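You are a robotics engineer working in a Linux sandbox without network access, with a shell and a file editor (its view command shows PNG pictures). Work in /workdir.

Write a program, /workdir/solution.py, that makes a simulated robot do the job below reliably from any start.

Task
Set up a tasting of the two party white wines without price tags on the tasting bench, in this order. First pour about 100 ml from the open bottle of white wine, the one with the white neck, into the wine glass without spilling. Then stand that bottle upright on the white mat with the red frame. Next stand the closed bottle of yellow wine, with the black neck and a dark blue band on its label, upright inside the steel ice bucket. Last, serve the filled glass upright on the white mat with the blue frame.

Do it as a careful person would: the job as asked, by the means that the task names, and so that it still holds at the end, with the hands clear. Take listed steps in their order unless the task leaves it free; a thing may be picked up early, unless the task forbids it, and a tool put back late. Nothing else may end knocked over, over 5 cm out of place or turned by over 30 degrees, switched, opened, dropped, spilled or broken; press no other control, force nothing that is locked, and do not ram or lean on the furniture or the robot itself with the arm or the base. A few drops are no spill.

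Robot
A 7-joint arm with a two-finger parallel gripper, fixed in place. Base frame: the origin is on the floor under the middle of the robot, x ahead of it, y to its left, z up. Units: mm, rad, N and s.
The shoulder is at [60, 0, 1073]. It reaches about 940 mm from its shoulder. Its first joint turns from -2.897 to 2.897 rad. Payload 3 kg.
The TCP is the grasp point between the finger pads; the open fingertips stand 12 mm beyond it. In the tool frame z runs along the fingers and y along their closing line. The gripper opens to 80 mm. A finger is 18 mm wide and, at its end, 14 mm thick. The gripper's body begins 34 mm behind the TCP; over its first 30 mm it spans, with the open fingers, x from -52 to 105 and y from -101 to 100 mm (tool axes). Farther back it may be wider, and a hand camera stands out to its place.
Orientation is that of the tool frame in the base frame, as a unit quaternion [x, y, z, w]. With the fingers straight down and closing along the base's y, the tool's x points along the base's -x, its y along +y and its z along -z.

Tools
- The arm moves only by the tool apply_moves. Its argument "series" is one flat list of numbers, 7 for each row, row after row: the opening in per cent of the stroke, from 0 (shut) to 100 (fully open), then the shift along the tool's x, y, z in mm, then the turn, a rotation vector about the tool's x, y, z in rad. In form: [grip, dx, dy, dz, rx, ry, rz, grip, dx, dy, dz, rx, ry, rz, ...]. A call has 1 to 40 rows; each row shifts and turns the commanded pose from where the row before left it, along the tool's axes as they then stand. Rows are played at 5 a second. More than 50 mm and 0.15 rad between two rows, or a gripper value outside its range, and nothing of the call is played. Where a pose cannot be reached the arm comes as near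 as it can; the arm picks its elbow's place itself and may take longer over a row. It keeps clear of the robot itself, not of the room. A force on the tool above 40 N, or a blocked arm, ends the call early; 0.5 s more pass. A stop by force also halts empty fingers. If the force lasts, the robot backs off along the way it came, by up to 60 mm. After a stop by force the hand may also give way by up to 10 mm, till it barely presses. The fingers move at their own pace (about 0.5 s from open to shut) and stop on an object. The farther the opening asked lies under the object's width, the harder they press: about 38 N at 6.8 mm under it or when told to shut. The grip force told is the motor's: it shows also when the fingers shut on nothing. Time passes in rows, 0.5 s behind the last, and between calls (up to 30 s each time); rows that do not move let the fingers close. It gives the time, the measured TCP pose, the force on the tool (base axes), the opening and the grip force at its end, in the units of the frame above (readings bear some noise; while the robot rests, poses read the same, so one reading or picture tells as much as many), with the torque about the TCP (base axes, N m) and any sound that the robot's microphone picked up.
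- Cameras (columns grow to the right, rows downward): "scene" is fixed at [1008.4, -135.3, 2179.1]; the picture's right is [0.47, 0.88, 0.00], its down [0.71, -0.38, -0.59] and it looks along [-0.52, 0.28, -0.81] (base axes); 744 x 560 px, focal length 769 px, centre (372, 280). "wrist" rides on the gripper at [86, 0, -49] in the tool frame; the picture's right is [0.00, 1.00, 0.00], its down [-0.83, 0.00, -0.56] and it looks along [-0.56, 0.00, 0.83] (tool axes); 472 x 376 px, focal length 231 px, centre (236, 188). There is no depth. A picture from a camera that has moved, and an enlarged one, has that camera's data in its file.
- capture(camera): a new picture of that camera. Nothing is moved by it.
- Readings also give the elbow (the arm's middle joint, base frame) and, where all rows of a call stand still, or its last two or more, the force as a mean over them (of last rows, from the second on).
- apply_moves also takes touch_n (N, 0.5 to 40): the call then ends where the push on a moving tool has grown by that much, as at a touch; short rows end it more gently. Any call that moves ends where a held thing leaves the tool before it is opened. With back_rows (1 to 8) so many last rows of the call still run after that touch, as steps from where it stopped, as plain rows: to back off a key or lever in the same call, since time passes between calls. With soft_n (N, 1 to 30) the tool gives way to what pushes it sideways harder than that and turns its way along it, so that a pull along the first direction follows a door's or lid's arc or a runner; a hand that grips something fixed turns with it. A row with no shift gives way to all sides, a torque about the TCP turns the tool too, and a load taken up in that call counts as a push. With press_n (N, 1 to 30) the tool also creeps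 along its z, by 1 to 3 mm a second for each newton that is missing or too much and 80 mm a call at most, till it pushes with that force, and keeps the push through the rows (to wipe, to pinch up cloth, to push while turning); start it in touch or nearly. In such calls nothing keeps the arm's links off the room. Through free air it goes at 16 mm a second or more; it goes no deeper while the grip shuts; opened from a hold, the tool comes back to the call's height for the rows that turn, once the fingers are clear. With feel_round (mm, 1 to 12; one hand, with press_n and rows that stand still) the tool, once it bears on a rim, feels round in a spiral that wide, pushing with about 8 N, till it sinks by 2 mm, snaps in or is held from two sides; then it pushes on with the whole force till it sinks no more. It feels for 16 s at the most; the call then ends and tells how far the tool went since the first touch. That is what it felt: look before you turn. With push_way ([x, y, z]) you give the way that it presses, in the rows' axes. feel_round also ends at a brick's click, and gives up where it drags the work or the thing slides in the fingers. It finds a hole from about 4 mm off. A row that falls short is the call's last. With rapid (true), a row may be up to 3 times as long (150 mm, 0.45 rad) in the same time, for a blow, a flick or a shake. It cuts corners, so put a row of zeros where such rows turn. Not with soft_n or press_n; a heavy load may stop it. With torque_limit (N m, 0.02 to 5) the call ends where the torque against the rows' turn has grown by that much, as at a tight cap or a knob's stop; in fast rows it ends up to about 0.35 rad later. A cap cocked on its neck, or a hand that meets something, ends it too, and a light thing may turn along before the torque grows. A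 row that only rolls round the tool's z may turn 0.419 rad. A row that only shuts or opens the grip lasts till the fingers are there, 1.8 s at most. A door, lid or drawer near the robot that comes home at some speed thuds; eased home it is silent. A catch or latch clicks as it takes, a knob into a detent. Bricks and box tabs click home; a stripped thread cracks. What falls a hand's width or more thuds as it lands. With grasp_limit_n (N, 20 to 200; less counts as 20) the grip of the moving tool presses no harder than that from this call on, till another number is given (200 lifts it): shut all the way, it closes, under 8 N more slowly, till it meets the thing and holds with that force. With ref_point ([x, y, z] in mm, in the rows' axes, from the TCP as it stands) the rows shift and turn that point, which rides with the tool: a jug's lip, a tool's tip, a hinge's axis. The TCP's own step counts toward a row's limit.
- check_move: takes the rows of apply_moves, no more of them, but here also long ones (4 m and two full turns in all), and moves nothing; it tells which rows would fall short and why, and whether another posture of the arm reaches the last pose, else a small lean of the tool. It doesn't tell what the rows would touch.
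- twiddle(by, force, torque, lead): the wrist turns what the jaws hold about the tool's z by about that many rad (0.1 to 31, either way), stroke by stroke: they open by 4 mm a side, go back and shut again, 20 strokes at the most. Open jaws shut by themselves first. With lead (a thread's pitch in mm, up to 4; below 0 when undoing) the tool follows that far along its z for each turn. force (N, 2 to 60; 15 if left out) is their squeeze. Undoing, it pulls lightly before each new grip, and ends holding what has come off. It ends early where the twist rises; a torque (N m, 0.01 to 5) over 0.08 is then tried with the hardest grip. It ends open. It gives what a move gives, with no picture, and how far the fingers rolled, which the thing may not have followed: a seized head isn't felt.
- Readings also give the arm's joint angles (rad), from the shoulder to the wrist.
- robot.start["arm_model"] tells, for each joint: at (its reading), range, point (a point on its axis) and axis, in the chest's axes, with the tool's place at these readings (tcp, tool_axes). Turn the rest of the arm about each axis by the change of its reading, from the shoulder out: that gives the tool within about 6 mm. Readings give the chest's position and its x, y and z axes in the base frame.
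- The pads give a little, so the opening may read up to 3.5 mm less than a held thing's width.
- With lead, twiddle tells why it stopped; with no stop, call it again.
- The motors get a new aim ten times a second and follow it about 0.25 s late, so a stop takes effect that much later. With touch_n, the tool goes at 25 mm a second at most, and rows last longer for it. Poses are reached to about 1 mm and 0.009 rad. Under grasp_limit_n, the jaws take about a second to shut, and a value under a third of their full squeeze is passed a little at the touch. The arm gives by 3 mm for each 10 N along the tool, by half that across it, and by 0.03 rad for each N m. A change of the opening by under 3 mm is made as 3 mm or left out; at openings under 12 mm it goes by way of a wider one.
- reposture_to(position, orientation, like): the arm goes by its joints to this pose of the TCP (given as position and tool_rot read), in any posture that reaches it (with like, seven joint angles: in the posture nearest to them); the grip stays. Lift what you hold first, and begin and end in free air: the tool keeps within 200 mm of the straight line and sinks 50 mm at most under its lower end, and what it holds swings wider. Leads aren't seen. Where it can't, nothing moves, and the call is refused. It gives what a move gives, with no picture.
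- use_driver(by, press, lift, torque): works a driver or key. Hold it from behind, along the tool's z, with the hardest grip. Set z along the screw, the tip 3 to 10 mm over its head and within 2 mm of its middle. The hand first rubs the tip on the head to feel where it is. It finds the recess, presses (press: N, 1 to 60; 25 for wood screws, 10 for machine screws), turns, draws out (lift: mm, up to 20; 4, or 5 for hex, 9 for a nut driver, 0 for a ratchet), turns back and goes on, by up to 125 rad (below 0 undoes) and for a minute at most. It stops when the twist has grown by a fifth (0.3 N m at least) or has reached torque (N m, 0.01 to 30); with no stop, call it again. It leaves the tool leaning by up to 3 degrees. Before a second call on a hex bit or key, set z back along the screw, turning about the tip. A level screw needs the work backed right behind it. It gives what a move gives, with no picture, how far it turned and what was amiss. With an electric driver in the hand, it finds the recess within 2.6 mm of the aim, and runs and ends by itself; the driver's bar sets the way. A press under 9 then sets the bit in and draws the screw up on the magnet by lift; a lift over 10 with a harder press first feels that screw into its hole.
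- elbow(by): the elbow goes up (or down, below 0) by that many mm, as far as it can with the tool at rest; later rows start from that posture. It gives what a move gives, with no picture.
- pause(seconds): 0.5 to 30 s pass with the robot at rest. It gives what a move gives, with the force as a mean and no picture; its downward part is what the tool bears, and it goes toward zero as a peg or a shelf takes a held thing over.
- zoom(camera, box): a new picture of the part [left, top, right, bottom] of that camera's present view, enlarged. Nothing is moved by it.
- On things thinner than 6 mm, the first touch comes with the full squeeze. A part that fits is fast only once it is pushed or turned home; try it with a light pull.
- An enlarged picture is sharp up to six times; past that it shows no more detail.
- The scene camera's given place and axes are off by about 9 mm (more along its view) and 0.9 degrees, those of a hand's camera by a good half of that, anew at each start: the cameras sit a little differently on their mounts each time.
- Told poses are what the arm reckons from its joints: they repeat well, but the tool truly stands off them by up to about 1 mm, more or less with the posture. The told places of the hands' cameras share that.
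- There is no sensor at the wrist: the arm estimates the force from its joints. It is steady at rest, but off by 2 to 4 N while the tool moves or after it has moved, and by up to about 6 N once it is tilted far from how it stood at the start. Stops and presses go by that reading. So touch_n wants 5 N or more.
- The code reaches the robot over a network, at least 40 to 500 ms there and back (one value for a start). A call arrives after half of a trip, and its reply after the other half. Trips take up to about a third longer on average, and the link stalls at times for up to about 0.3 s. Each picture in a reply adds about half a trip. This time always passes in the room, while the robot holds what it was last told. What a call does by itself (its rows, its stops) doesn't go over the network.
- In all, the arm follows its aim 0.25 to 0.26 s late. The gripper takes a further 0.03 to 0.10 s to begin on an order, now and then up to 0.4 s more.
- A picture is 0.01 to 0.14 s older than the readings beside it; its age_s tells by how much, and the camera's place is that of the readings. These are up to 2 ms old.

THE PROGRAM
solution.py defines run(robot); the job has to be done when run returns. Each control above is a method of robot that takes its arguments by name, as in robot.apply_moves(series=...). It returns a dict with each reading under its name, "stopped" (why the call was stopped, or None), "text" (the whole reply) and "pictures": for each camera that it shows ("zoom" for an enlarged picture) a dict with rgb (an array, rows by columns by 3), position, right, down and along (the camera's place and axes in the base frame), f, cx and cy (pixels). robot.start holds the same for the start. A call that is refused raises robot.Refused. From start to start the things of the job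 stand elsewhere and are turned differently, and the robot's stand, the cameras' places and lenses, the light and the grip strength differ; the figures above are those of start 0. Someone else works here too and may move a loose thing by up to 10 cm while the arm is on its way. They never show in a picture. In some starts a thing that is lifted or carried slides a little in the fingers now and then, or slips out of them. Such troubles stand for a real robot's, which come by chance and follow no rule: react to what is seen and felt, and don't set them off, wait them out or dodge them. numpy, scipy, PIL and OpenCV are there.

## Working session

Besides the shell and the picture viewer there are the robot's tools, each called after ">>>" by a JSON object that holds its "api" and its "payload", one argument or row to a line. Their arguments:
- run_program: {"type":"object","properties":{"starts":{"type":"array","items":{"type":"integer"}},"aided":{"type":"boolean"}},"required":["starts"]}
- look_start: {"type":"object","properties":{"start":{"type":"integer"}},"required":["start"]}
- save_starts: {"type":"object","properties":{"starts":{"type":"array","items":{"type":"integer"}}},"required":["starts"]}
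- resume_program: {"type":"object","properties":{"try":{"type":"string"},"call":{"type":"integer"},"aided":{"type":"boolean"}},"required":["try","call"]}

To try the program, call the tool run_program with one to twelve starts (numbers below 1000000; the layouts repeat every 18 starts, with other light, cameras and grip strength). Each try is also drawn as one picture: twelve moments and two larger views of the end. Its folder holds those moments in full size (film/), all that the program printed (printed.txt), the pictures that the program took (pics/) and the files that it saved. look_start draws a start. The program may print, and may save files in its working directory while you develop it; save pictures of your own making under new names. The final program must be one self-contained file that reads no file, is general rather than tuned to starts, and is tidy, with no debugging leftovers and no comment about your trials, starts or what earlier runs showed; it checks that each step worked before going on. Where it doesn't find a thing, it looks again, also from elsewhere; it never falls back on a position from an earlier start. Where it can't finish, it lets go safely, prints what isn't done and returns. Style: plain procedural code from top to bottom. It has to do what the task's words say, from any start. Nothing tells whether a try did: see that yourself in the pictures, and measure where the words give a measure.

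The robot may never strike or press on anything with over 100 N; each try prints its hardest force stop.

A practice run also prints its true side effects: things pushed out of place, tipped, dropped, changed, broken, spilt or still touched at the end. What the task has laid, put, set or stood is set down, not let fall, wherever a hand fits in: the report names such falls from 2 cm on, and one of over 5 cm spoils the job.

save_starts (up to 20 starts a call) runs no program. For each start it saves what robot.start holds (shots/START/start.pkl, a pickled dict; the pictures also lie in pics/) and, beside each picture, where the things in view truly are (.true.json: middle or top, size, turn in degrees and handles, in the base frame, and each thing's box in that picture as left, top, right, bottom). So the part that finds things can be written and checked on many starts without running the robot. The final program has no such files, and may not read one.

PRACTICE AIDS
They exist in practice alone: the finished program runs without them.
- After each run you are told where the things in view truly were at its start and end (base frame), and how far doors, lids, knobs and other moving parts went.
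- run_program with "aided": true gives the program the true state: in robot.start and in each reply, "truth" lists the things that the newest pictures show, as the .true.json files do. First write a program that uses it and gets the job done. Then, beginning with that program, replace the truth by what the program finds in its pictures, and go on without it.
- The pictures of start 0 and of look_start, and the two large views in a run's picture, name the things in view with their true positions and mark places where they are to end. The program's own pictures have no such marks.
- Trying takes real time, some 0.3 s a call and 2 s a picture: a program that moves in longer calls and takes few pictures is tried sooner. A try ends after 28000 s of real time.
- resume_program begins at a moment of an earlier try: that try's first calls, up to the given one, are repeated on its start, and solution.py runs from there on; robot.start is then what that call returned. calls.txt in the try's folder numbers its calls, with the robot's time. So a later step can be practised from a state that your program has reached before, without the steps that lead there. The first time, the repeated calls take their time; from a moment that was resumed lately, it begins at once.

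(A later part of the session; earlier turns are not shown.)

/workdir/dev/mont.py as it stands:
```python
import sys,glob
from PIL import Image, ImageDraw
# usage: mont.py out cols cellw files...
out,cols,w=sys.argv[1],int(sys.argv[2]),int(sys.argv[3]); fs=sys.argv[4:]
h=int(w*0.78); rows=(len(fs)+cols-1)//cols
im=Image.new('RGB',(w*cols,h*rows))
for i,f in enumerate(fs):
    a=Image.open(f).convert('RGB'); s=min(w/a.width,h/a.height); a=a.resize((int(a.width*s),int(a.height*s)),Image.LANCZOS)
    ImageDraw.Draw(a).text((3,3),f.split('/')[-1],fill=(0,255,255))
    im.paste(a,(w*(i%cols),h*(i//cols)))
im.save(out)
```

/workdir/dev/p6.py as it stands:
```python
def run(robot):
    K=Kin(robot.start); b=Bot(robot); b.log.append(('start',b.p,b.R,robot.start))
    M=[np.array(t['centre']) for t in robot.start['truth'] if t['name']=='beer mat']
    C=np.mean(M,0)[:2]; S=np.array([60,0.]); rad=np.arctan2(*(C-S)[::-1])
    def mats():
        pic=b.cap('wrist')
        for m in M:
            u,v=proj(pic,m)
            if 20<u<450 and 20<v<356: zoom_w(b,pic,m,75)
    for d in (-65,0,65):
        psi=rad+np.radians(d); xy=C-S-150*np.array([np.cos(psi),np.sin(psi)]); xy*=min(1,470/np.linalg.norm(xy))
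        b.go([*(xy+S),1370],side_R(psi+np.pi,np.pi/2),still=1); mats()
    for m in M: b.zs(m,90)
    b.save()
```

>>> {"api": "run_program", "payload": {
  "starts": [18,19,20,21,22,23,24,25,26],
  "aided": true
}}

```text
start 18: the program ran to its end; ended at 11 s after 15 calls; force stops 0; side effects: none; picture: runs/008_start18/film.png
truly, at the start (base frame, mm): white wine bottle middle [187.0, 559.0, 1076.0], turned 136.0 degrees; wine glass middle [385.0, 479.0, 1032.0], turned -102.0 degrees; beer mat middle [295.0, 374.0, 931.0], turned 57.0 degrees; white wine bottle middle [576.0, 80.0, 1078.0], turned -79.0 degrees; beer mat middle [426.0, 245.0, 931.0], turned -83.0 degrees
truly, at the end (base frame, mm): white wine bottle middle [187.0, 559.0, 1076.0], turned 136.0 degrees; wine glass middle [385.0, 479.0, 1032.0], turned -102.0 degrees; beer mat middle [295.0, 374.0, 931.0], turned 57.0 degrees; white wine bottle middle [576.0, 80.0, 1078.0], turned -79.0 degrees; beer mat middle [426.0, 245.0, 931.0], turned -83.0 degrees; ice bucket handle middle [694.0, 350.0, 1097.0], turned to 93.0 degrees (shut 93.0, open -93.0); ice bucket middle [646.0, 308.0, 1025.0], turned 132.0 degrees
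truly, parts that move: ice bucket handle turns from 93 (shut) to -93 (open) degrees: 93 at the start, 93 to 93 on the way, 93 at the end
go t 2.8 dp [-1.1  0.1 -0.8] dr [0.    0.002 0.001] F [0.1, 0.2, -0.3] T [0.03, 0.0, 0.16] w 80.0 0.1 q [0.218, -0.531, 0.593, 1.688, 0.304, 1.892, 1.176]  
go t 6.3 dp [-0.1  0.4 -0.4] dr [-0.003  0.001  0.001] F [0.2, 1.7, -0.7] T [-0.22, 0.06, 0.2] w 80.0 0.2 q [0.543, -0.707, 0.129, 1.916, 0.087, 1.927, -0.129]  
go t 9.8 dp [-0.2  0.5 -0.4] dr [0.    0.    0.003] F [-1.7, 0.5, -0.1] T [-0.05, -0.14, 0.14] w 80.0 0.1 q [0.775, -0.407, -0.225, 1.698, -0.091, 1.841, -1.396]

start 19: the program ran to its end; ended at 12 s after 15 calls; force stops 0; side effects: none; picture: runs/008_start19/film.png
truly, at the start (base frame, mm): white wine bottle middle [84.0, 521.0, 1076.0], turned 136.0 degrees; wine glass middle [329.0, 356.0, 1032.0], turned -169.0 degrees; beer mat middle [327.0, 602.0, 931.0], turned 15.0 degrees; white wine bottle middle [617.0, 62.0, 1078.0], turned -71.0 degrees; beer mat middle [467.0, 448.0, 931.0], turned 146.0 degrees
truly, at the end (base frame, mm): white wine bottle middle [84.0, 521.0, 1076.0], turned 136.0 degrees; wine glass middle [329.0, 356.0, 1032.0], turned -169.0 degrees; beer mat middle [327.0, 602.0, 931.0], turned 15.0 degrees; white wine bottle middle [617.0, 62.0, 1078.0], turned -71.0 degrees; ice bucket top [615.0, 334.0, 934.0], turned 126.0 degrees; beer mat middle [467.0, 448.0, 931.0], turned 146.0 degrees; ice bucket handle middle [667.0, 371.0, 1097.0], turned to 93.0 degrees (shut 93.0, open -93.0); ice bucket middle [615.0, 334.0, 1025.0], turned 126.0 degrees
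truly, parts that move: ice bucket handle turns from 93 (shut) to -93 (open) degrees: 93 at the start, 93 to 93 on the way, 93 at the end
go t 3.0 dp [-0.6 -0.   0.1] dr [-0.002 -0.002 -0.002] F [0.1, 0.0, -0.2] T [-0.03, -0.15, -0.04] w 80.0 0.0 q [0.082, -0.297, 0.908, 1.456, 0.241, 1.864, 1.176]  
go t 6.7 dp [ 0.1  0.2 -0.1] dr [-0.004  0.003  0.001] F [-0.7, 0.8, -1.5] T [-0.01, -0.14, 0.07] w 80.0 0.1 q [0.209, -0.204, 0.66, 1.461, 0.129, 1.845, -0.106]  
go t 10.3 dp [-0.5 -0.  -0.1] dr [0.004 0.003 0.001] F [-0.1, 2.4, -0.6] T [-0.51, -0.03, -0.07] w 80.0 0.1 q [0.255, -0.176, 0.429, 1.468, 0.08, 1.834, -1.436]

start 20: the program ran to its end; ended at 10 s after 15 calls; force stops 0; side effects: none; picture: runs/008_start20/film.png
truly, at the start (base frame, mm): white wine bottle middle [132.0, 622.0, 1076.0], turned -115.0 degrees; wine glass middle [277.0, 600.0, 1032.0], turned -26.0 degrees; beer mat middle [350.0, 735.0, 931.0], turned 43.0 degrees; white wine bottle middle [451.0, 191.0, 1078.0], turned -165.0 degrees; beer mat middle [287.0, 335.0, 931.0], turned 127.0 degrees
truly, at the end (base frame, mm): white wine bottle middle [132.0, 622.0, 1076.0], turned -115.0 degrees; wine glass middle [277.0, 600.0, 1032.0], turned -26.0 degrees; beer mat middle [350.0, 735.0, 931.0], turned 43.0 degrees; white wine bottle middle [451.0, 191.0, 1078.0], turned -165.0 degrees; ice bucket top [525.0, 386.0, 934.0], turned 57.0 degrees; beer mat middle [287.0, 335.0, 931.0], turned 127.0 degrees; ice bucket handle middle [577.0, 350.0, 1097.0], turned to 93.0 degrees (shut 93.0, open -93.0); ice bucket middle [525.0, 386.0, 1025.0], turned 57.0 degrees
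truly, parts that move: ice bucket handle turns from 93 (shut) to -93 (open) degrees: 93 at the start, 93 to 93 on the way, 93 at the end
go t 2.0 dp [-0.1 -0.2 -0.6] dr [-0.004 -0.002  0.004] F [1.3, -0.5, 0.3] T [-0.23, 0.03, -0.1] w 80.0 0.0 q [0.834, -0.176, 0.457, 1.463, 0.077, 1.84, 1.316]  
go t 5.3 dp [ 0.2 -0.3  0.4] dr [-0.002  0.003 -0.002] F [-0.8, 0.1, -0.3] T [-0.02, 0.04, -0.05] w 80.0 0.0 q [0.841, -0.241, 0.222, 1.546, 0.058, 1.836, -0.047]  
go t 8.7 dp [0.2 0.1 0. ] dr [-0.     0.004  0.002] F [-0.6, 1.0, -0.5] T [-0.3, -0.02, 0.01] w 80.0 0.1 q [0.843, -0.152, 0.023, 1.461, 0.007, 1.838, -1.391]

start 21: the program ran to its end; ended at 16 s after 15 calls; force stops 0; side effects: none; picture: runs/008_start21/film.png
truly, at the start (base frame, mm): white wine bottle middle [134.0, 476.0, 1076.0], turned -7.0 degrees; wine glass middle [257.0, 339.0, 1032.0], turned 30.0 degrees; beer mat middle [241.0, 535.0, 931.0], turned 20.0 degrees; white wine bottle middle [566.0, -1.0, 1078.0], turned 155.0 degrees; beer mat middle [374.0, 435.0, 931.0], turned 35.0 degrees
truly, at the end (base frame, mm): white wine bottle middle [134.0, 476.0, 1076.0], turned -7.0 degrees; wine glass middle [257.0, 339.0, 1032.0], turned 30.0 degrees; beer mat middle [241.0, 535.0, 931.0], turned 20.0 degrees; white wine bottle middle [566.0, -1.0, 1078.0], turned 155.0 degrees; beer mat middle [374.0, 435.0, 931.0], turned 35.0 degrees; ice bucket handle middle [687.0, 266.0, 1097.0], turned to 93.0 degrees (shut 93.0, open -93.0)
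truly, parts that move: ice bucket handle turns from 93 (shut) to -93 (open) degrees: 93 at the start, 93 to 93 on the way, 93 at the end
go t 1.9 dp [ 0.1  0.1 -0.8] dr [-0.002 -0.002 -0.002] F [1.3, -1.2, 1.1] T [0.03, 0.13, -0.03] w 79.9 0.1 q [0.998, -0.166, 0.321, 1.466, 0.052, 1.834, 1.368]  
go t 7.0 dp [ 0.3  0.5 -0.2] dr [-0.001  0.002 -0.003] F [0.7, 0.5, 2.4] T [-0.11, 0.22, -0.09] w 79.9 0.1 q [1.08, -0.382, 0.012, 1.688, 0.007, 1.838, -0.003]  
go t 12.2 dp [ 0.2  0.2 -0.2] dr [-0.004 -0.003  0.003] F [0.6, -0.7, 1.2] T [0.02, 0.22, 0.02] w 79.9 0.1 q [1.112, -0.161, -0.246, 1.464, -0.044, 1.834, -1.377]

start 22: the program ran to its end; ended at 10 s after 15 calls; force stops 0; side effects: none; picture: runs/008_start22/film.png
truly, at the start (base frame, mm): white wine bottle middle [142.0, 448.0, 1076.0], turned 47.0 degrees; wine glass middle [398.0, 375.0, 1032.0], turned 24.0 degrees; beer mat middle [193.0, 547.0, 931.0], turned -81.0 degrees; white wine bottle middle [399.0, 173.0, 1078.0], turned -30.0 degrees; beer mat middle [219.0, 354.0, 931.0], turned -134.0 degrees
truly, at the end (base frame, mm): white wine bottle middle [142.0, 448.0, 1076.0], turned 47.0 degrees; wine glass middle [398.0, 375.0, 1032.0], turned 24.0 degrees; beer mat middle [193.0, 547.0, 931.0], turned -81.0 degrees; white wine bottle middle [399.0, 173.0, 1078.0], turned -30.0 degrees; beer mat middle [219.0, 354.0, 931.0], turned -134.0 degrees; ice bucket handle middle [614.0, 287.0, 1097.0], turned to 93.0 degrees (shut 93.0, open -93.0); ice bucket middle [568.0, 243.0, 1025.0], turned 135.0 degrees
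truly, parts that move: ice bucket handle turns from 93 (shut) to -93 (open) degrees: 93 at the start, 93 to 93 on the way, 93 at the end
go t 3.5 dp [-0.7  0.2  0.9] dr [-0.004 -0.002 -0.003] F [-1.1, -0.9, -0.1] T [0.14, -0.1, 0.01] w 80.1 0.0 q [1.056, -0.3, 0.398, 1.578, 0.117, 1.841, 1.349]  
go t 6.5 dp [-0.2  0.2  0.8] dr [ 0.001 -0.002 -0.   ] F [-1.5, -1.1, 3.3] T [0.13, -0.18, 0.02] w 80.1 0.1 q [1.239, -0.583, 0.01, 1.845, 0.007, 1.88, -0.007]  
go t 9.4 dp [ 0.1 -0.3  0.1] dr [-0.002  0.005 -0.004] F [-0.6, -1.9, 1.9] T [0.06, -0.03, 0.02] w 80.1 0.0 q [1.417, -0.297, -0.368, 1.583, -0.105, 1.84, -1.351]

start 23: the program ran to its end; ended at 11 s after 15 calls; force stops 0; side effects: none; picture: runs/008_start23/film.png
truly, at the start (base frame, mm): white wine bottle middle [227.0, 592.0, 1076.0], turned -12.0 degrees; wine glass middle [383.0, 553.0, 1032.0], turned -136.0 degrees; beer mat middle [403.0, 711.0, 931.0], turned 125.0 degrees; white wine bottle middle [538.0, 197.0, 1078.0], turned -134.0 degrees; beer mat middle [443.0, 443.0, 931.0], turned -5.0 degrees
truly, at the end (base frame, mm): white wine bottle middle [227.0, 592.0, 1076.0], turned -12.0 degrees; wine glass middle [383.0, 553.0, 1032.0], turned -136.0 degrees; beer mat middle [403.0, 711.0, 931.0], turned 125.0 degrees; white wine bottle middle [538.0, 197.0, 1078.0], turned -134.0 degrees; beer mat middle [443.0, 443.0, 931.0], turned -5.0 degrees; ice bucket handle middle [694.0, 437.0, 1097.0], turned to 93.0 degrees (shut 93.0, open -93.0); ice bucket middle [648.0, 393.0, 1025.0], turned 135.0 degrees
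truly, parts that move: ice bucket handle turns from 93 (shut) to -93 (open) degrees: 93 at the start, 93 to 93 on the way, 93 at the end
go t 3.2 dp [-0.  -0.1 -0.9] dr [-0.    -0.002 -0.003] F [-0.4, 1.2, 0.1] T [0.0, -0.12, 0.19] w 80.1 0.1 q [0.026, -0.319, 0.929, 1.463, 0.264, 1.864, 1.136]  
go t 6.5 dp [ 0.5 -0.4 -0.5] dr [0.004 0.002 0.001] F [0.3, 1.8, -0.9] T [-0.14, 0.1, 0.09] w 80.1 0.1 q [0.176, -0.215, 0.686, 1.466, 0.145, 1.84, -0.119]  
go t 9.8 dp [ 0.4 -0.2 -0.8] dr [0.002 0.004 0.004] F [-0.3, 0.7, -1.9] T [0.11, 0.08, -0.1] w 80.1 0.0 q [0.243, -0.178, 0.466, 1.466, 0.087, 1.836, -1.422]

start 24: the program ran to its end; ended at 8 s after 15 calls; force stops 0; side effects: none; picture: runs/008_start24/film.png
truly, at the start (base frame, mm): white wine bottle middle [180.0, 520.0, 1076.0], turned -53.0 degrees; wine glass middle [334.0, 404.0, 1032.0], turned -117.0 degrees; beer mat middle [257.0, 689.0, 931.0], turned -43.0 degrees; white wine bottle middle [500.0, 228.0, 1078.0], turned -124.0 degrees; beer mat middle [414.0, 470.0, 931.0], turned -137.0 degrees
truly, at the end (base frame, mm): white wine bottle middle [180.0, 520.0, 1076.0], turned -53.0 degrees; wine glass middle [334.0, 404.0, 1032.0], turned -117.0 degrees; beer mat middle [257.0, 689.0, 931.0], turned -43.0 degrees; white wine bottle middle [500.0, 228.0, 1078.0], turned -124.0 degrees; beer mat middle [414.0, 470.0, 931.0], turned -137.0 degrees; ice bucket handle middle [695.0, 439.0, 1097.0], turned to 93.0 degrees (shut 93.0, open -93.0)
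truly, parts that move: ice bucket handle turns from 93 (shut) to -93 (open) degrees: 93 at the start, 93 to 93 on the way, 93 at the end
go t 1.6 dp [-0.1 -0.1 -0.2] dr [ 0.002 -0.    -0.003] F [-0.5, -1.5, 0.7] T [0.0, -0.2, -0.12] w 80.0 0.1 q [1.031, -0.166, 0.279, 1.468, 0.047, 1.831, 1.33]  
go t 4.5 dp [ 0.3 -0.4 -0.3] dr [ 0.001  0.003 -0.003] F [0.1, -0.4, 0.1] T [-0.11, -0.13, -0.13] w 80.0 0.1 q [1.002, -0.159, 0.106, 1.468, 0.019, 1.831, -0.014]  
go t 7.5 dp [-0.2  0.2 -0.4] dr [-0.002  0.001 -0.002] F [-1.0, 1.0, 0.0] T [-0.23, 0.03, -0.17] w 80.0 0.1 q [0.97, -0.155, -0.063, 1.464, -0.01, 1.833, -1.356]

start 25: the program ran to its end; ended at 16 s after 15 calls; force stops 0; side effects: none; picture: runs/008_start25/film.png
truly, at the start (base frame, mm): white wine bottle middle [73.0, 573.0, 1076.0], turned 7.0 degrees; wine glass middle [425.0, 435.0, 1032.0], turned 47.0 degrees; beer mat middle [214.0, 643.0, 931.0], turned 18.0 degrees; white wine bottle middle [397.0, 167.0, 1078.0], turned 141.0 degrees; beer mat middle [315.0, 390.0, 931.0], turned -63.0 degrees
truly, at the end (base frame, mm): white wine bottle middle [73.0, 573.0, 1076.0], turned 7.0 degrees; wine glass middle [425.0, 435.0, 1032.0], turned 47.0 degrees; beer mat middle [214.0, 643.0, 931.0], turned 18.0 degrees; white wine bottle middle [397.0, 167.0, 1078.0], turned 141.0 degrees; beer mat middle [315.0, 390.0, 931.0], turned -63.0 degrees; ice bucket handle middle [578.0, 375.0, 1097.0], turned to 93.0 degrees (shut 93.0, open -93.0); ice bucket middle [532.0, 330.0, 1025.0], turned 135.0 degrees
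truly, parts that move: ice bucket handle turns from 93 (shut) to -93 (open) degrees: 93 at the start, 93 to 93 on the way, 93 at the end
go t 1.9 dp [-0.2  0.3 -0.5] dr [-0.     0.004 -0.001] F [-2.0, -0.5, -0.4] T [0.15, -0.2, 0.02] w 79.9 0.1 q [1.171, -0.161, 0.251, 1.466, 0.045, 1.833, 1.372]  
go t 7.1 dp [ 0.   0.5 -0.7] dr [-0.001  0.004 -0.003] F [-2.2, -1.8, -0.8] T [0.16, -0.04, 0.09] w 79.9 0.0 q [1.23, -0.353, -0.028, 1.662, -0.005, 1.833, 0.01]  
go t 12.2 dp [ 0.3  0.5 -0.1] dr [-0.     0.004  0.001] F [-0.8, 0.3, -1.2] T [0.05, 0.08, -0.02] w 79.9 0.0 q [1.246, -0.159, -0.278, 1.459, -0.044, 1.838, -1.37]

start 26: the program ran to its end; ended at 13 s after 15 calls; force stops 0; side effects: none; picture: runs/008_start26/film.png
truly, at the start (base frame, mm): white wine bottle middle [47.0, 518.0, 1076.0], turned 153.0 degrees; wine glass middle [143.0, 595.0, 1032.0], turned 122.0 degrees; beer mat middle [274.0, 682.0, 931.0], turned -87.0 degrees; white wine bottle middle [308.0, 233.0, 1078.0], turned 131.0 degrees; beer mat middle [199.0, 375.0, 931.0], turned -48.0 degrees
truly, at the end (base frame, mm): white wine bottle middle [47.0, 518.0, 1076.0], turned 153.0 degrees; wine glass middle [143.0, 595.0, 1032.0], turned 122.0 degrees; beer mat middle [274.0, 682.0, 931.0], turned -87.0 degrees; white wine bottle middle [308.0, 233.0, 1078.0], turned 131.0 degrees; beer mat middle [199.0, 375.0, 931.0], turned -48.0 degrees; ice bucket handle middle [547.0, 406.0, 1097.0], turned to 93.0 degrees (shut 93.0, open -93.0); ice bucket middle [501.0, 362.0, 1025.0], turned 135.0 degrees
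truly, parts that move: ice bucket handle turns from 93 (shut) to -93 (open) degrees: 93 at the start, 93 to 93 on the way, 93 at the end
go t 1.8 dp [ 0.1 -0.3  0.1] dr [-0.     0.004  0.   ] F [2.0, -1.2, 1.3] T [0.09, 0.17, 0.01] w 80.0 0.0 q [1.293, -0.161, 0.19, 1.468, 0.035, 1.833, 1.377]  
go t 6.1 dp [ 0.1 -0.4  0.3] dr [ 0.003 -0.    -0.   ] F [0.9, -0.2, 0.1] T [0.04, 0.13, 0.07] w 80.0 0.1 q [1.351, -0.354, -0.073, 1.662, -0.028, 1.829, 0.026]  
go t 10.5 dp [-0.4 -0.2  0.2] dr [ 0.002 -0.001  0.001] F [0.2, -1.4, 1.3] T [0.22, -0.02, 0.11] w 80.0 0.1 q [1.363, -0.169, -0.326, 1.468, -0.058, 1.831, -1.358]
```

```bash
cd /workdir; sed -i 's/still=1); mats()/still=1,show=False); mats()/' dev/p6.py; cat dev/base.py dev/p6.py > solution.py
```

```text
(no output)
```

>>> {"api": "run_program", "payload": {
  "starts": [27,28,29,30,31,32,33,34,35],
  "aided": true
}}

```text
start 27: the program ran to its end; ended at 13 s after 15 calls; force stops 0; side effects: none; picture: runs/009_start27/film.png
truly, at the start (base frame, mm): white wine bottle middle [216.0, 532.0, 1076.0], turned 96.0 degrees; wine glass middle [329.0, 459.0, 1032.0], turned 145.0 degrees; beer mat middle [409.0, 659.0, 931.0], turned 154.0 degrees; white wine bottle middle [495.0, 197.0, 1078.0], turned -74.0 degrees; ice bucket top [659.0, 334.0, 934.0], turned 135.0 degrees; beer mat middle [305.0, 327.0, 931.0], turned 131.0 degrees
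truly, at the end (base frame, mm): white wine bottle middle [216.0, 532.0, 1076.0], turned 96.0 degrees; wine glass middle [329.0, 459.0, 1032.0], turned 145.0 degrees; beer mat middle [409.0, 659.0, 931.0], turned 154.0 degrees; white wine bottle middle [495.0, 197.0, 1078.0], turned -74.0 degrees; ice bucket top [659.0, 334.0, 934.0], turned 135.0 degrees; beer mat middle [305.0, 327.0, 931.0], turned 131.0 degrees; ice bucket handle middle [705.0, 378.0, 1097.0], turned to 93.0 degrees (shut 93.0, open -93.0); ice bucket middle [659.0, 334.0, 1025.0], turned 135.0 degrees
truly, parts that move: ice bucket handle turns from 93 (shut) to -93 (open) degrees: 93 at the start, 93 to 93 on the way, 93 at the end

start 28: the program ran to its end; ended at 13 s after 15 calls; force stops 0; side effects: none; picture: runs/009_start28/film.png
truly, at the start (base frame, mm): white wine bottle middle [192.0, 542.0, 1076.0], turned -5.0 degrees; wine glass middle [410.0, 556.0, 1032.0], turned 39.0 degrees; beer mat middle [273.0, 648.0, 931.0], turned -131.0 degrees; white wine bottle middle [602.0, 141.0, 1078.0], turned 88.0 degrees; beer mat middle [391.0, 401.0, 931.0], turned 138.0 degrees
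truly, at the end (base frame, mm): white wine bottle middle [192.0, 542.0, 1076.0], turned -5.0 degrees; wine glass middle [410.0, 556.0, 1032.0], turned 39.0 degrees; beer mat middle [273.0, 648.0, 931.0], turned -131.0 degrees; white wine bottle middle [602.0, 141.0, 1078.0], turned 88.0 degrees; beer mat middle [391.0, 401.0, 931.0], turned 138.0 degrees; ice bucket handle middle [690.0, 358.0, 1097.0], turned to 93.0 degrees (shut 93.0, open -93.0); ice bucket middle [639.0, 397.0, 1025.0], turned 53.0 degrees
truly, parts that move: ice bucket handle turns from 93 (shut) to -93 (open) degrees: 93 at the start, 93 to 93 on the way, 93 at the end

start 29: the program ran to its end; ended at 11 s after 15 calls; force stops 0; side effects: none; picture: runs/009_start29/film.png
truly, at the start (base frame, mm): white wine bottle middle [604.0, 240.0, 1076.0], turned 114.0 degrees; wine glass middle [508.0, 131.0, 1032.0], turned 169.0 degrees; beer mat middle [705.0, 310.0, 931.0], turned -85.0 degrees; white wine bottle middle [496.0, -295.0, 1078.0], turned -14.0 degrees; beer mat middle [560.0, -49.0, 931.0], turned 75.0 degrees
truly, at the end (base frame, mm): white wine bottle middle [604.0, 240.0, 1076.0], turned 114.0 degrees; wine glass middle [508.0, 131.0, 1032.0], turned 169.0 degrees; beer mat middle [705.0, 310.0, 931.0], turned -85.0 degrees; white wine bottle middle [496.0, -295.0, 1078.0], turned -14.0 degrees; beer mat middle [560.0, -49.0, 931.0], turned 75.0 degrees; ice bucket handle middle [815.0, -209.0, 1097.0], turned to 93.0 degrees (shut 93.0, open -93.0)
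truly, parts that move: ice bucket handle turns from 93 (shut) to -93 (open) degrees: 93 at the start, 93 to 93 on the way, 93 at the end

start 30: the program ran to its end; ended at 12 s after 15 calls; force stops 0; side effects: none; picture: runs/009_start30/film.png
truly, at the start (base frame, mm): white wine bottle middle [124.0, 539.0, 1076.0], turned -63.0 degrees; wine glass middle [223.0, 440.0, 1032.0], turned 14.0 degrees; beer mat middle [254.0, 682.0, 931.0], turned 73.0 degrees; white wine bottle middle [507.0, 103.0, 1078.0], turned -147.0 degrees; beer mat middle [293.0, 349.0, 931.0], turned -59.0 degrees; ice bucket handle middle [635.0, 334.0, 1097.0], turned to 93.0 degrees (shut 93.0, open -93.0); ice bucket middle [588.0, 378.0, 1025.0], turned 48.0 degrees
truly, at the end (base frame, mm): white wine bottle middle [124.0, 539.0, 1076.0], turned -63.0 degrees; wine glass middle [223.0, 440.0, 1032.0], turned 14.0 degrees; beer mat middle [254.0, 682.0, 931.0], turned 73.0 degrees; white wine bottle middle [507.0, 103.0, 1078.0], turned -147.0 degrees; beer mat middle [293.0, 349.0, 931.0], turned -59.0 degrees; ice bucket handle middle [635.0, 334.0, 1097.0], turned to 93.0 degrees (shut 93.0, open -93.0); ice bucket middle [588.0, 378.0, 1025.0], turned 48.0 degrees
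truly, parts that move: ice bucket handle turns from 93 (shut) to -93 (open) degrees: 93 at the start, 93 to 93 on the way, 93 at the end

start 31: the program ran to its end; ended at 11 s after 15 calls; force stops 0; side effects: none; picture: runs/009_start31/film.png
truly, at the start (base frame, mm): white wine bottle middle [81.0, 571.0, 1076.0], turned 25.0 degrees; wine glass middle [426.0, 493.0, 1032.0], turned -76.0 degrees; beer mat middle [352.0, 636.0, 931.0], turned 51.0 degrees; white wine bottle middle [607.0, 91.0, 1078.0], turned -8.0 degrees; beer mat middle [378.0, 280.0, 931.0], turned -41.0 degrees
truly, at the end (base frame, mm): white wine bottle middle [81.0, 571.0, 1076.0], turned 25.0 degrees; wine glass middle [426.0, 493.0, 1032.0], turned -76.0 degrees; beer mat middle [352.0, 636.0, 931.0], turned 51.0 degrees; white wine bottle middle [607.0, 91.0, 1078.0], turned -8.0 degrees; ice bucket top [573.0, 319.0, 934.0], turned 135.0 degrees; beer mat middle [378.0, 280.0, 931.0], turned -41.0 degrees; ice bucket handle middle [619.0, 363.0, 1097.0], turned to 93.0 degrees (shut 93.0, open -93.0); ice bucket middle [573.0, 319.0, 1025.0], turned 135.0 degrees
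truly, parts that move: ice bucket handle turns from 93 (shut) to -93 (open) degrees: 93 at the start, 93 to 93 on the way, 93 at the end

start 32: the program ran to its end; ended at 16 s after 15 calls; force stops 0; side effects: none; picture: runs/009_start32/film.png
truly, at the start (base frame, mm): white wine bottle middle [115.0, 593.0, 1076.0], turned 80.0 degrees; wine glass middle [188.0, 482.0, 1032.0], turned -15.0 degrees; beer mat middle [296.0, 716.0, 931.0], turned -154.0 degrees; white wine bottle middle [563.0, 194.0, 1078.0], turned -97.0 degrees; beer mat middle [401.0, 486.0, 931.0], turned 120.0 degrees
truly, at the end (base frame, mm): white wine bottle middle [115.0, 593.0, 1076.0], turned 80.0 degrees; wine glass middle [188.0, 482.0, 1032.0], turned -15.0 degrees; beer mat middle [296.0, 716.0, 931.0], turned -154.0 degrees; white wine bottle middle [563.0, 194.0, 1078.0], turned -97.0 degrees; ice bucket top [610.0, 426.0, 934.0], turned 135.0 degrees; beer mat middle [401.0, 486.0, 931.0], turned 120.0 degrees; ice bucket handle middle [656.0, 471.0, 1097.0], turned to 93.0 degrees (shut 93.0, open -93.0); ice bucket middle [610.0, 426.0, 1025.0], turned 135.0 degrees
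truly, parts that move: ice bucket handle turns from 93 (shut) to -93 (open) degrees: 93 at the start, 93 to 93 on the way, 93 at the end

start 33: the program ran to its end; ended at 12 s after 15 calls; force stops 0; side effects: none; picture: runs/009_start33/film.png
truly, at the start (base frame, mm): white wine bottle middle [154.0, 560.0, 1076.0], turned 0.0 degrees; wine glass middle [252.0, 477.0, 1032.0], turned -3.0 degrees; beer mat middle [308.0, 607.0, 931.0], turned -40.0 degrees; white wine bottle middle [442.0, 179.0, 1078.0], turned -40.0 degrees; beer mat middle [320.0, 336.0, 931.0], turned 145.0 degrees; ice bucket handle middle [674.0, 344.0, 1097.0], turned to 93.0 degrees (shut 93.0, open -93.0); ice bucket middle [630.0, 390.0, 1025.0], turned 45.0 degrees
truly, at the end (base frame, mm): white wine bottle middle [154.0, 560.0, 1076.0], turned 0.0 degrees; wine glass middle [252.0, 477.0, 1032.0], turned -3.0 degrees; beer mat middle [308.0, 607.0, 931.0], turned -40.0 degrees; white wine bottle middle [442.0, 179.0, 1078.0], turned -40.0 degrees; ice bucket top [630.0, 390.0, 934.0], turned 45.0 degrees; beer mat middle [320.0, 336.0, 931.0], turned 145.0 degrees; ice bucket handle middle [674.0, 344.0, 1097.0], turned to 93.0 degrees (shut 93.0, open -93.0); ice bucket middle [630.0, 390.0, 1025.0], turned 45.0 degrees
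truly, parts that move: ice bucket handle turns from 93 (shut) to -93 (open) degrees: 93 at the start, 93 to 93 on the way, 93 at the end

start 34: the program ran to its end; ended at 14 s after 15 calls; force stops 0; side effects: none; picture: runs/009_start34/film.png
truly, at the start (base frame, mm): white wine bottle middle [112.0, 608.0, 1076.0], turned -93.0 degrees; wine glass middle [246.0, 512.0, 1032.0], turned -35.0 degrees; beer mat middle [250.0, 720.0, 931.0], turned -30.0 degrees; white wine bottle middle [494.0, 242.0, 1078.0], turned 116.0 degrees; beer mat middle [356.0, 296.0, 931.0], turned 33.0 degrees
truly, at the end (base frame, mm): white wine bottle middle [112.0, 608.0, 1076.0], turned -93.0 degrees; wine glass middle [246.0, 512.0, 1032.0], turned -35.0 degrees; beer mat middle [250.0, 720.0, 931.0], turned -30.0 degrees; white wine bottle middle [494.0, 242.0, 1078.0], turned 116.0 degrees; ice bucket top [602.0, 403.0, 934.0], turned 125.0 degrees; beer mat middle [356.0, 296.0, 931.0], turned 33.0 degrees; ice bucket handle middle [655.0, 439.0, 1097.0], turned to 93.0 degrees (shut 93.0, open -93.0); ice bucket middle [602.0, 403.0, 1025.0], turned 125.0 degrees
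truly, parts that move: ice bucket handle turns from 93 (shut) to -93 (open) degrees: 93 at the start, 93 to 93 on the way, 93 at the end

start 35: the program ran to its end; ended at 10 s after 15 calls; force stops 0; side effects: none; picture: runs/009_start35/film.png
truly, at the start (base frame, mm): white wine bottle middle [176.0, 715.0, 1076.0], turned -177.0 degrees; wine glass middle [147.0, 533.0, 1032.0], turned -51.0 degrees; beer mat middle [299.0, 670.0, 931.0], turned -43.0 degrees; white wine bottle middle [339.0, 218.0, 1078.0], turned -96.0 degrees; ice bucket top [491.0, 372.0, 934.0], turned 135.0 degrees; beer mat middle [215.0, 393.0, 931.0], turned -89.0 degrees
truly, at the end (base frame, mm): white wine bottle middle [176.0, 715.0, 1076.0], turned -177.0 degrees; wine glass middle [147.0, 533.0, 1032.0], turned -51.0 degrees; beer mat middle [299.0, 670.0, 931.0], turned -43.0 degrees; white wine bottle middle [339.0, 218.0, 1078.0], turned -96.0 degrees; ice bucket top [491.0, 372.0, 934.0], turned 135.0 degrees; beer mat middle [215.0, 393.0, 931.0], turned -89.0 degrees; ice bucket handle middle [537.0, 416.0, 1097.0], turned to 93.0 degrees (shut 93.0, open -93.0); ice bucket middle [491.0, 372.0, 1025.0], turned 135.0 degrees
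truly, parts that move: ice bucket handle turns from 93 (shut) to -93 (open) degrees: 93 at the start, 93 to 93 on the way, 93 at the end
```

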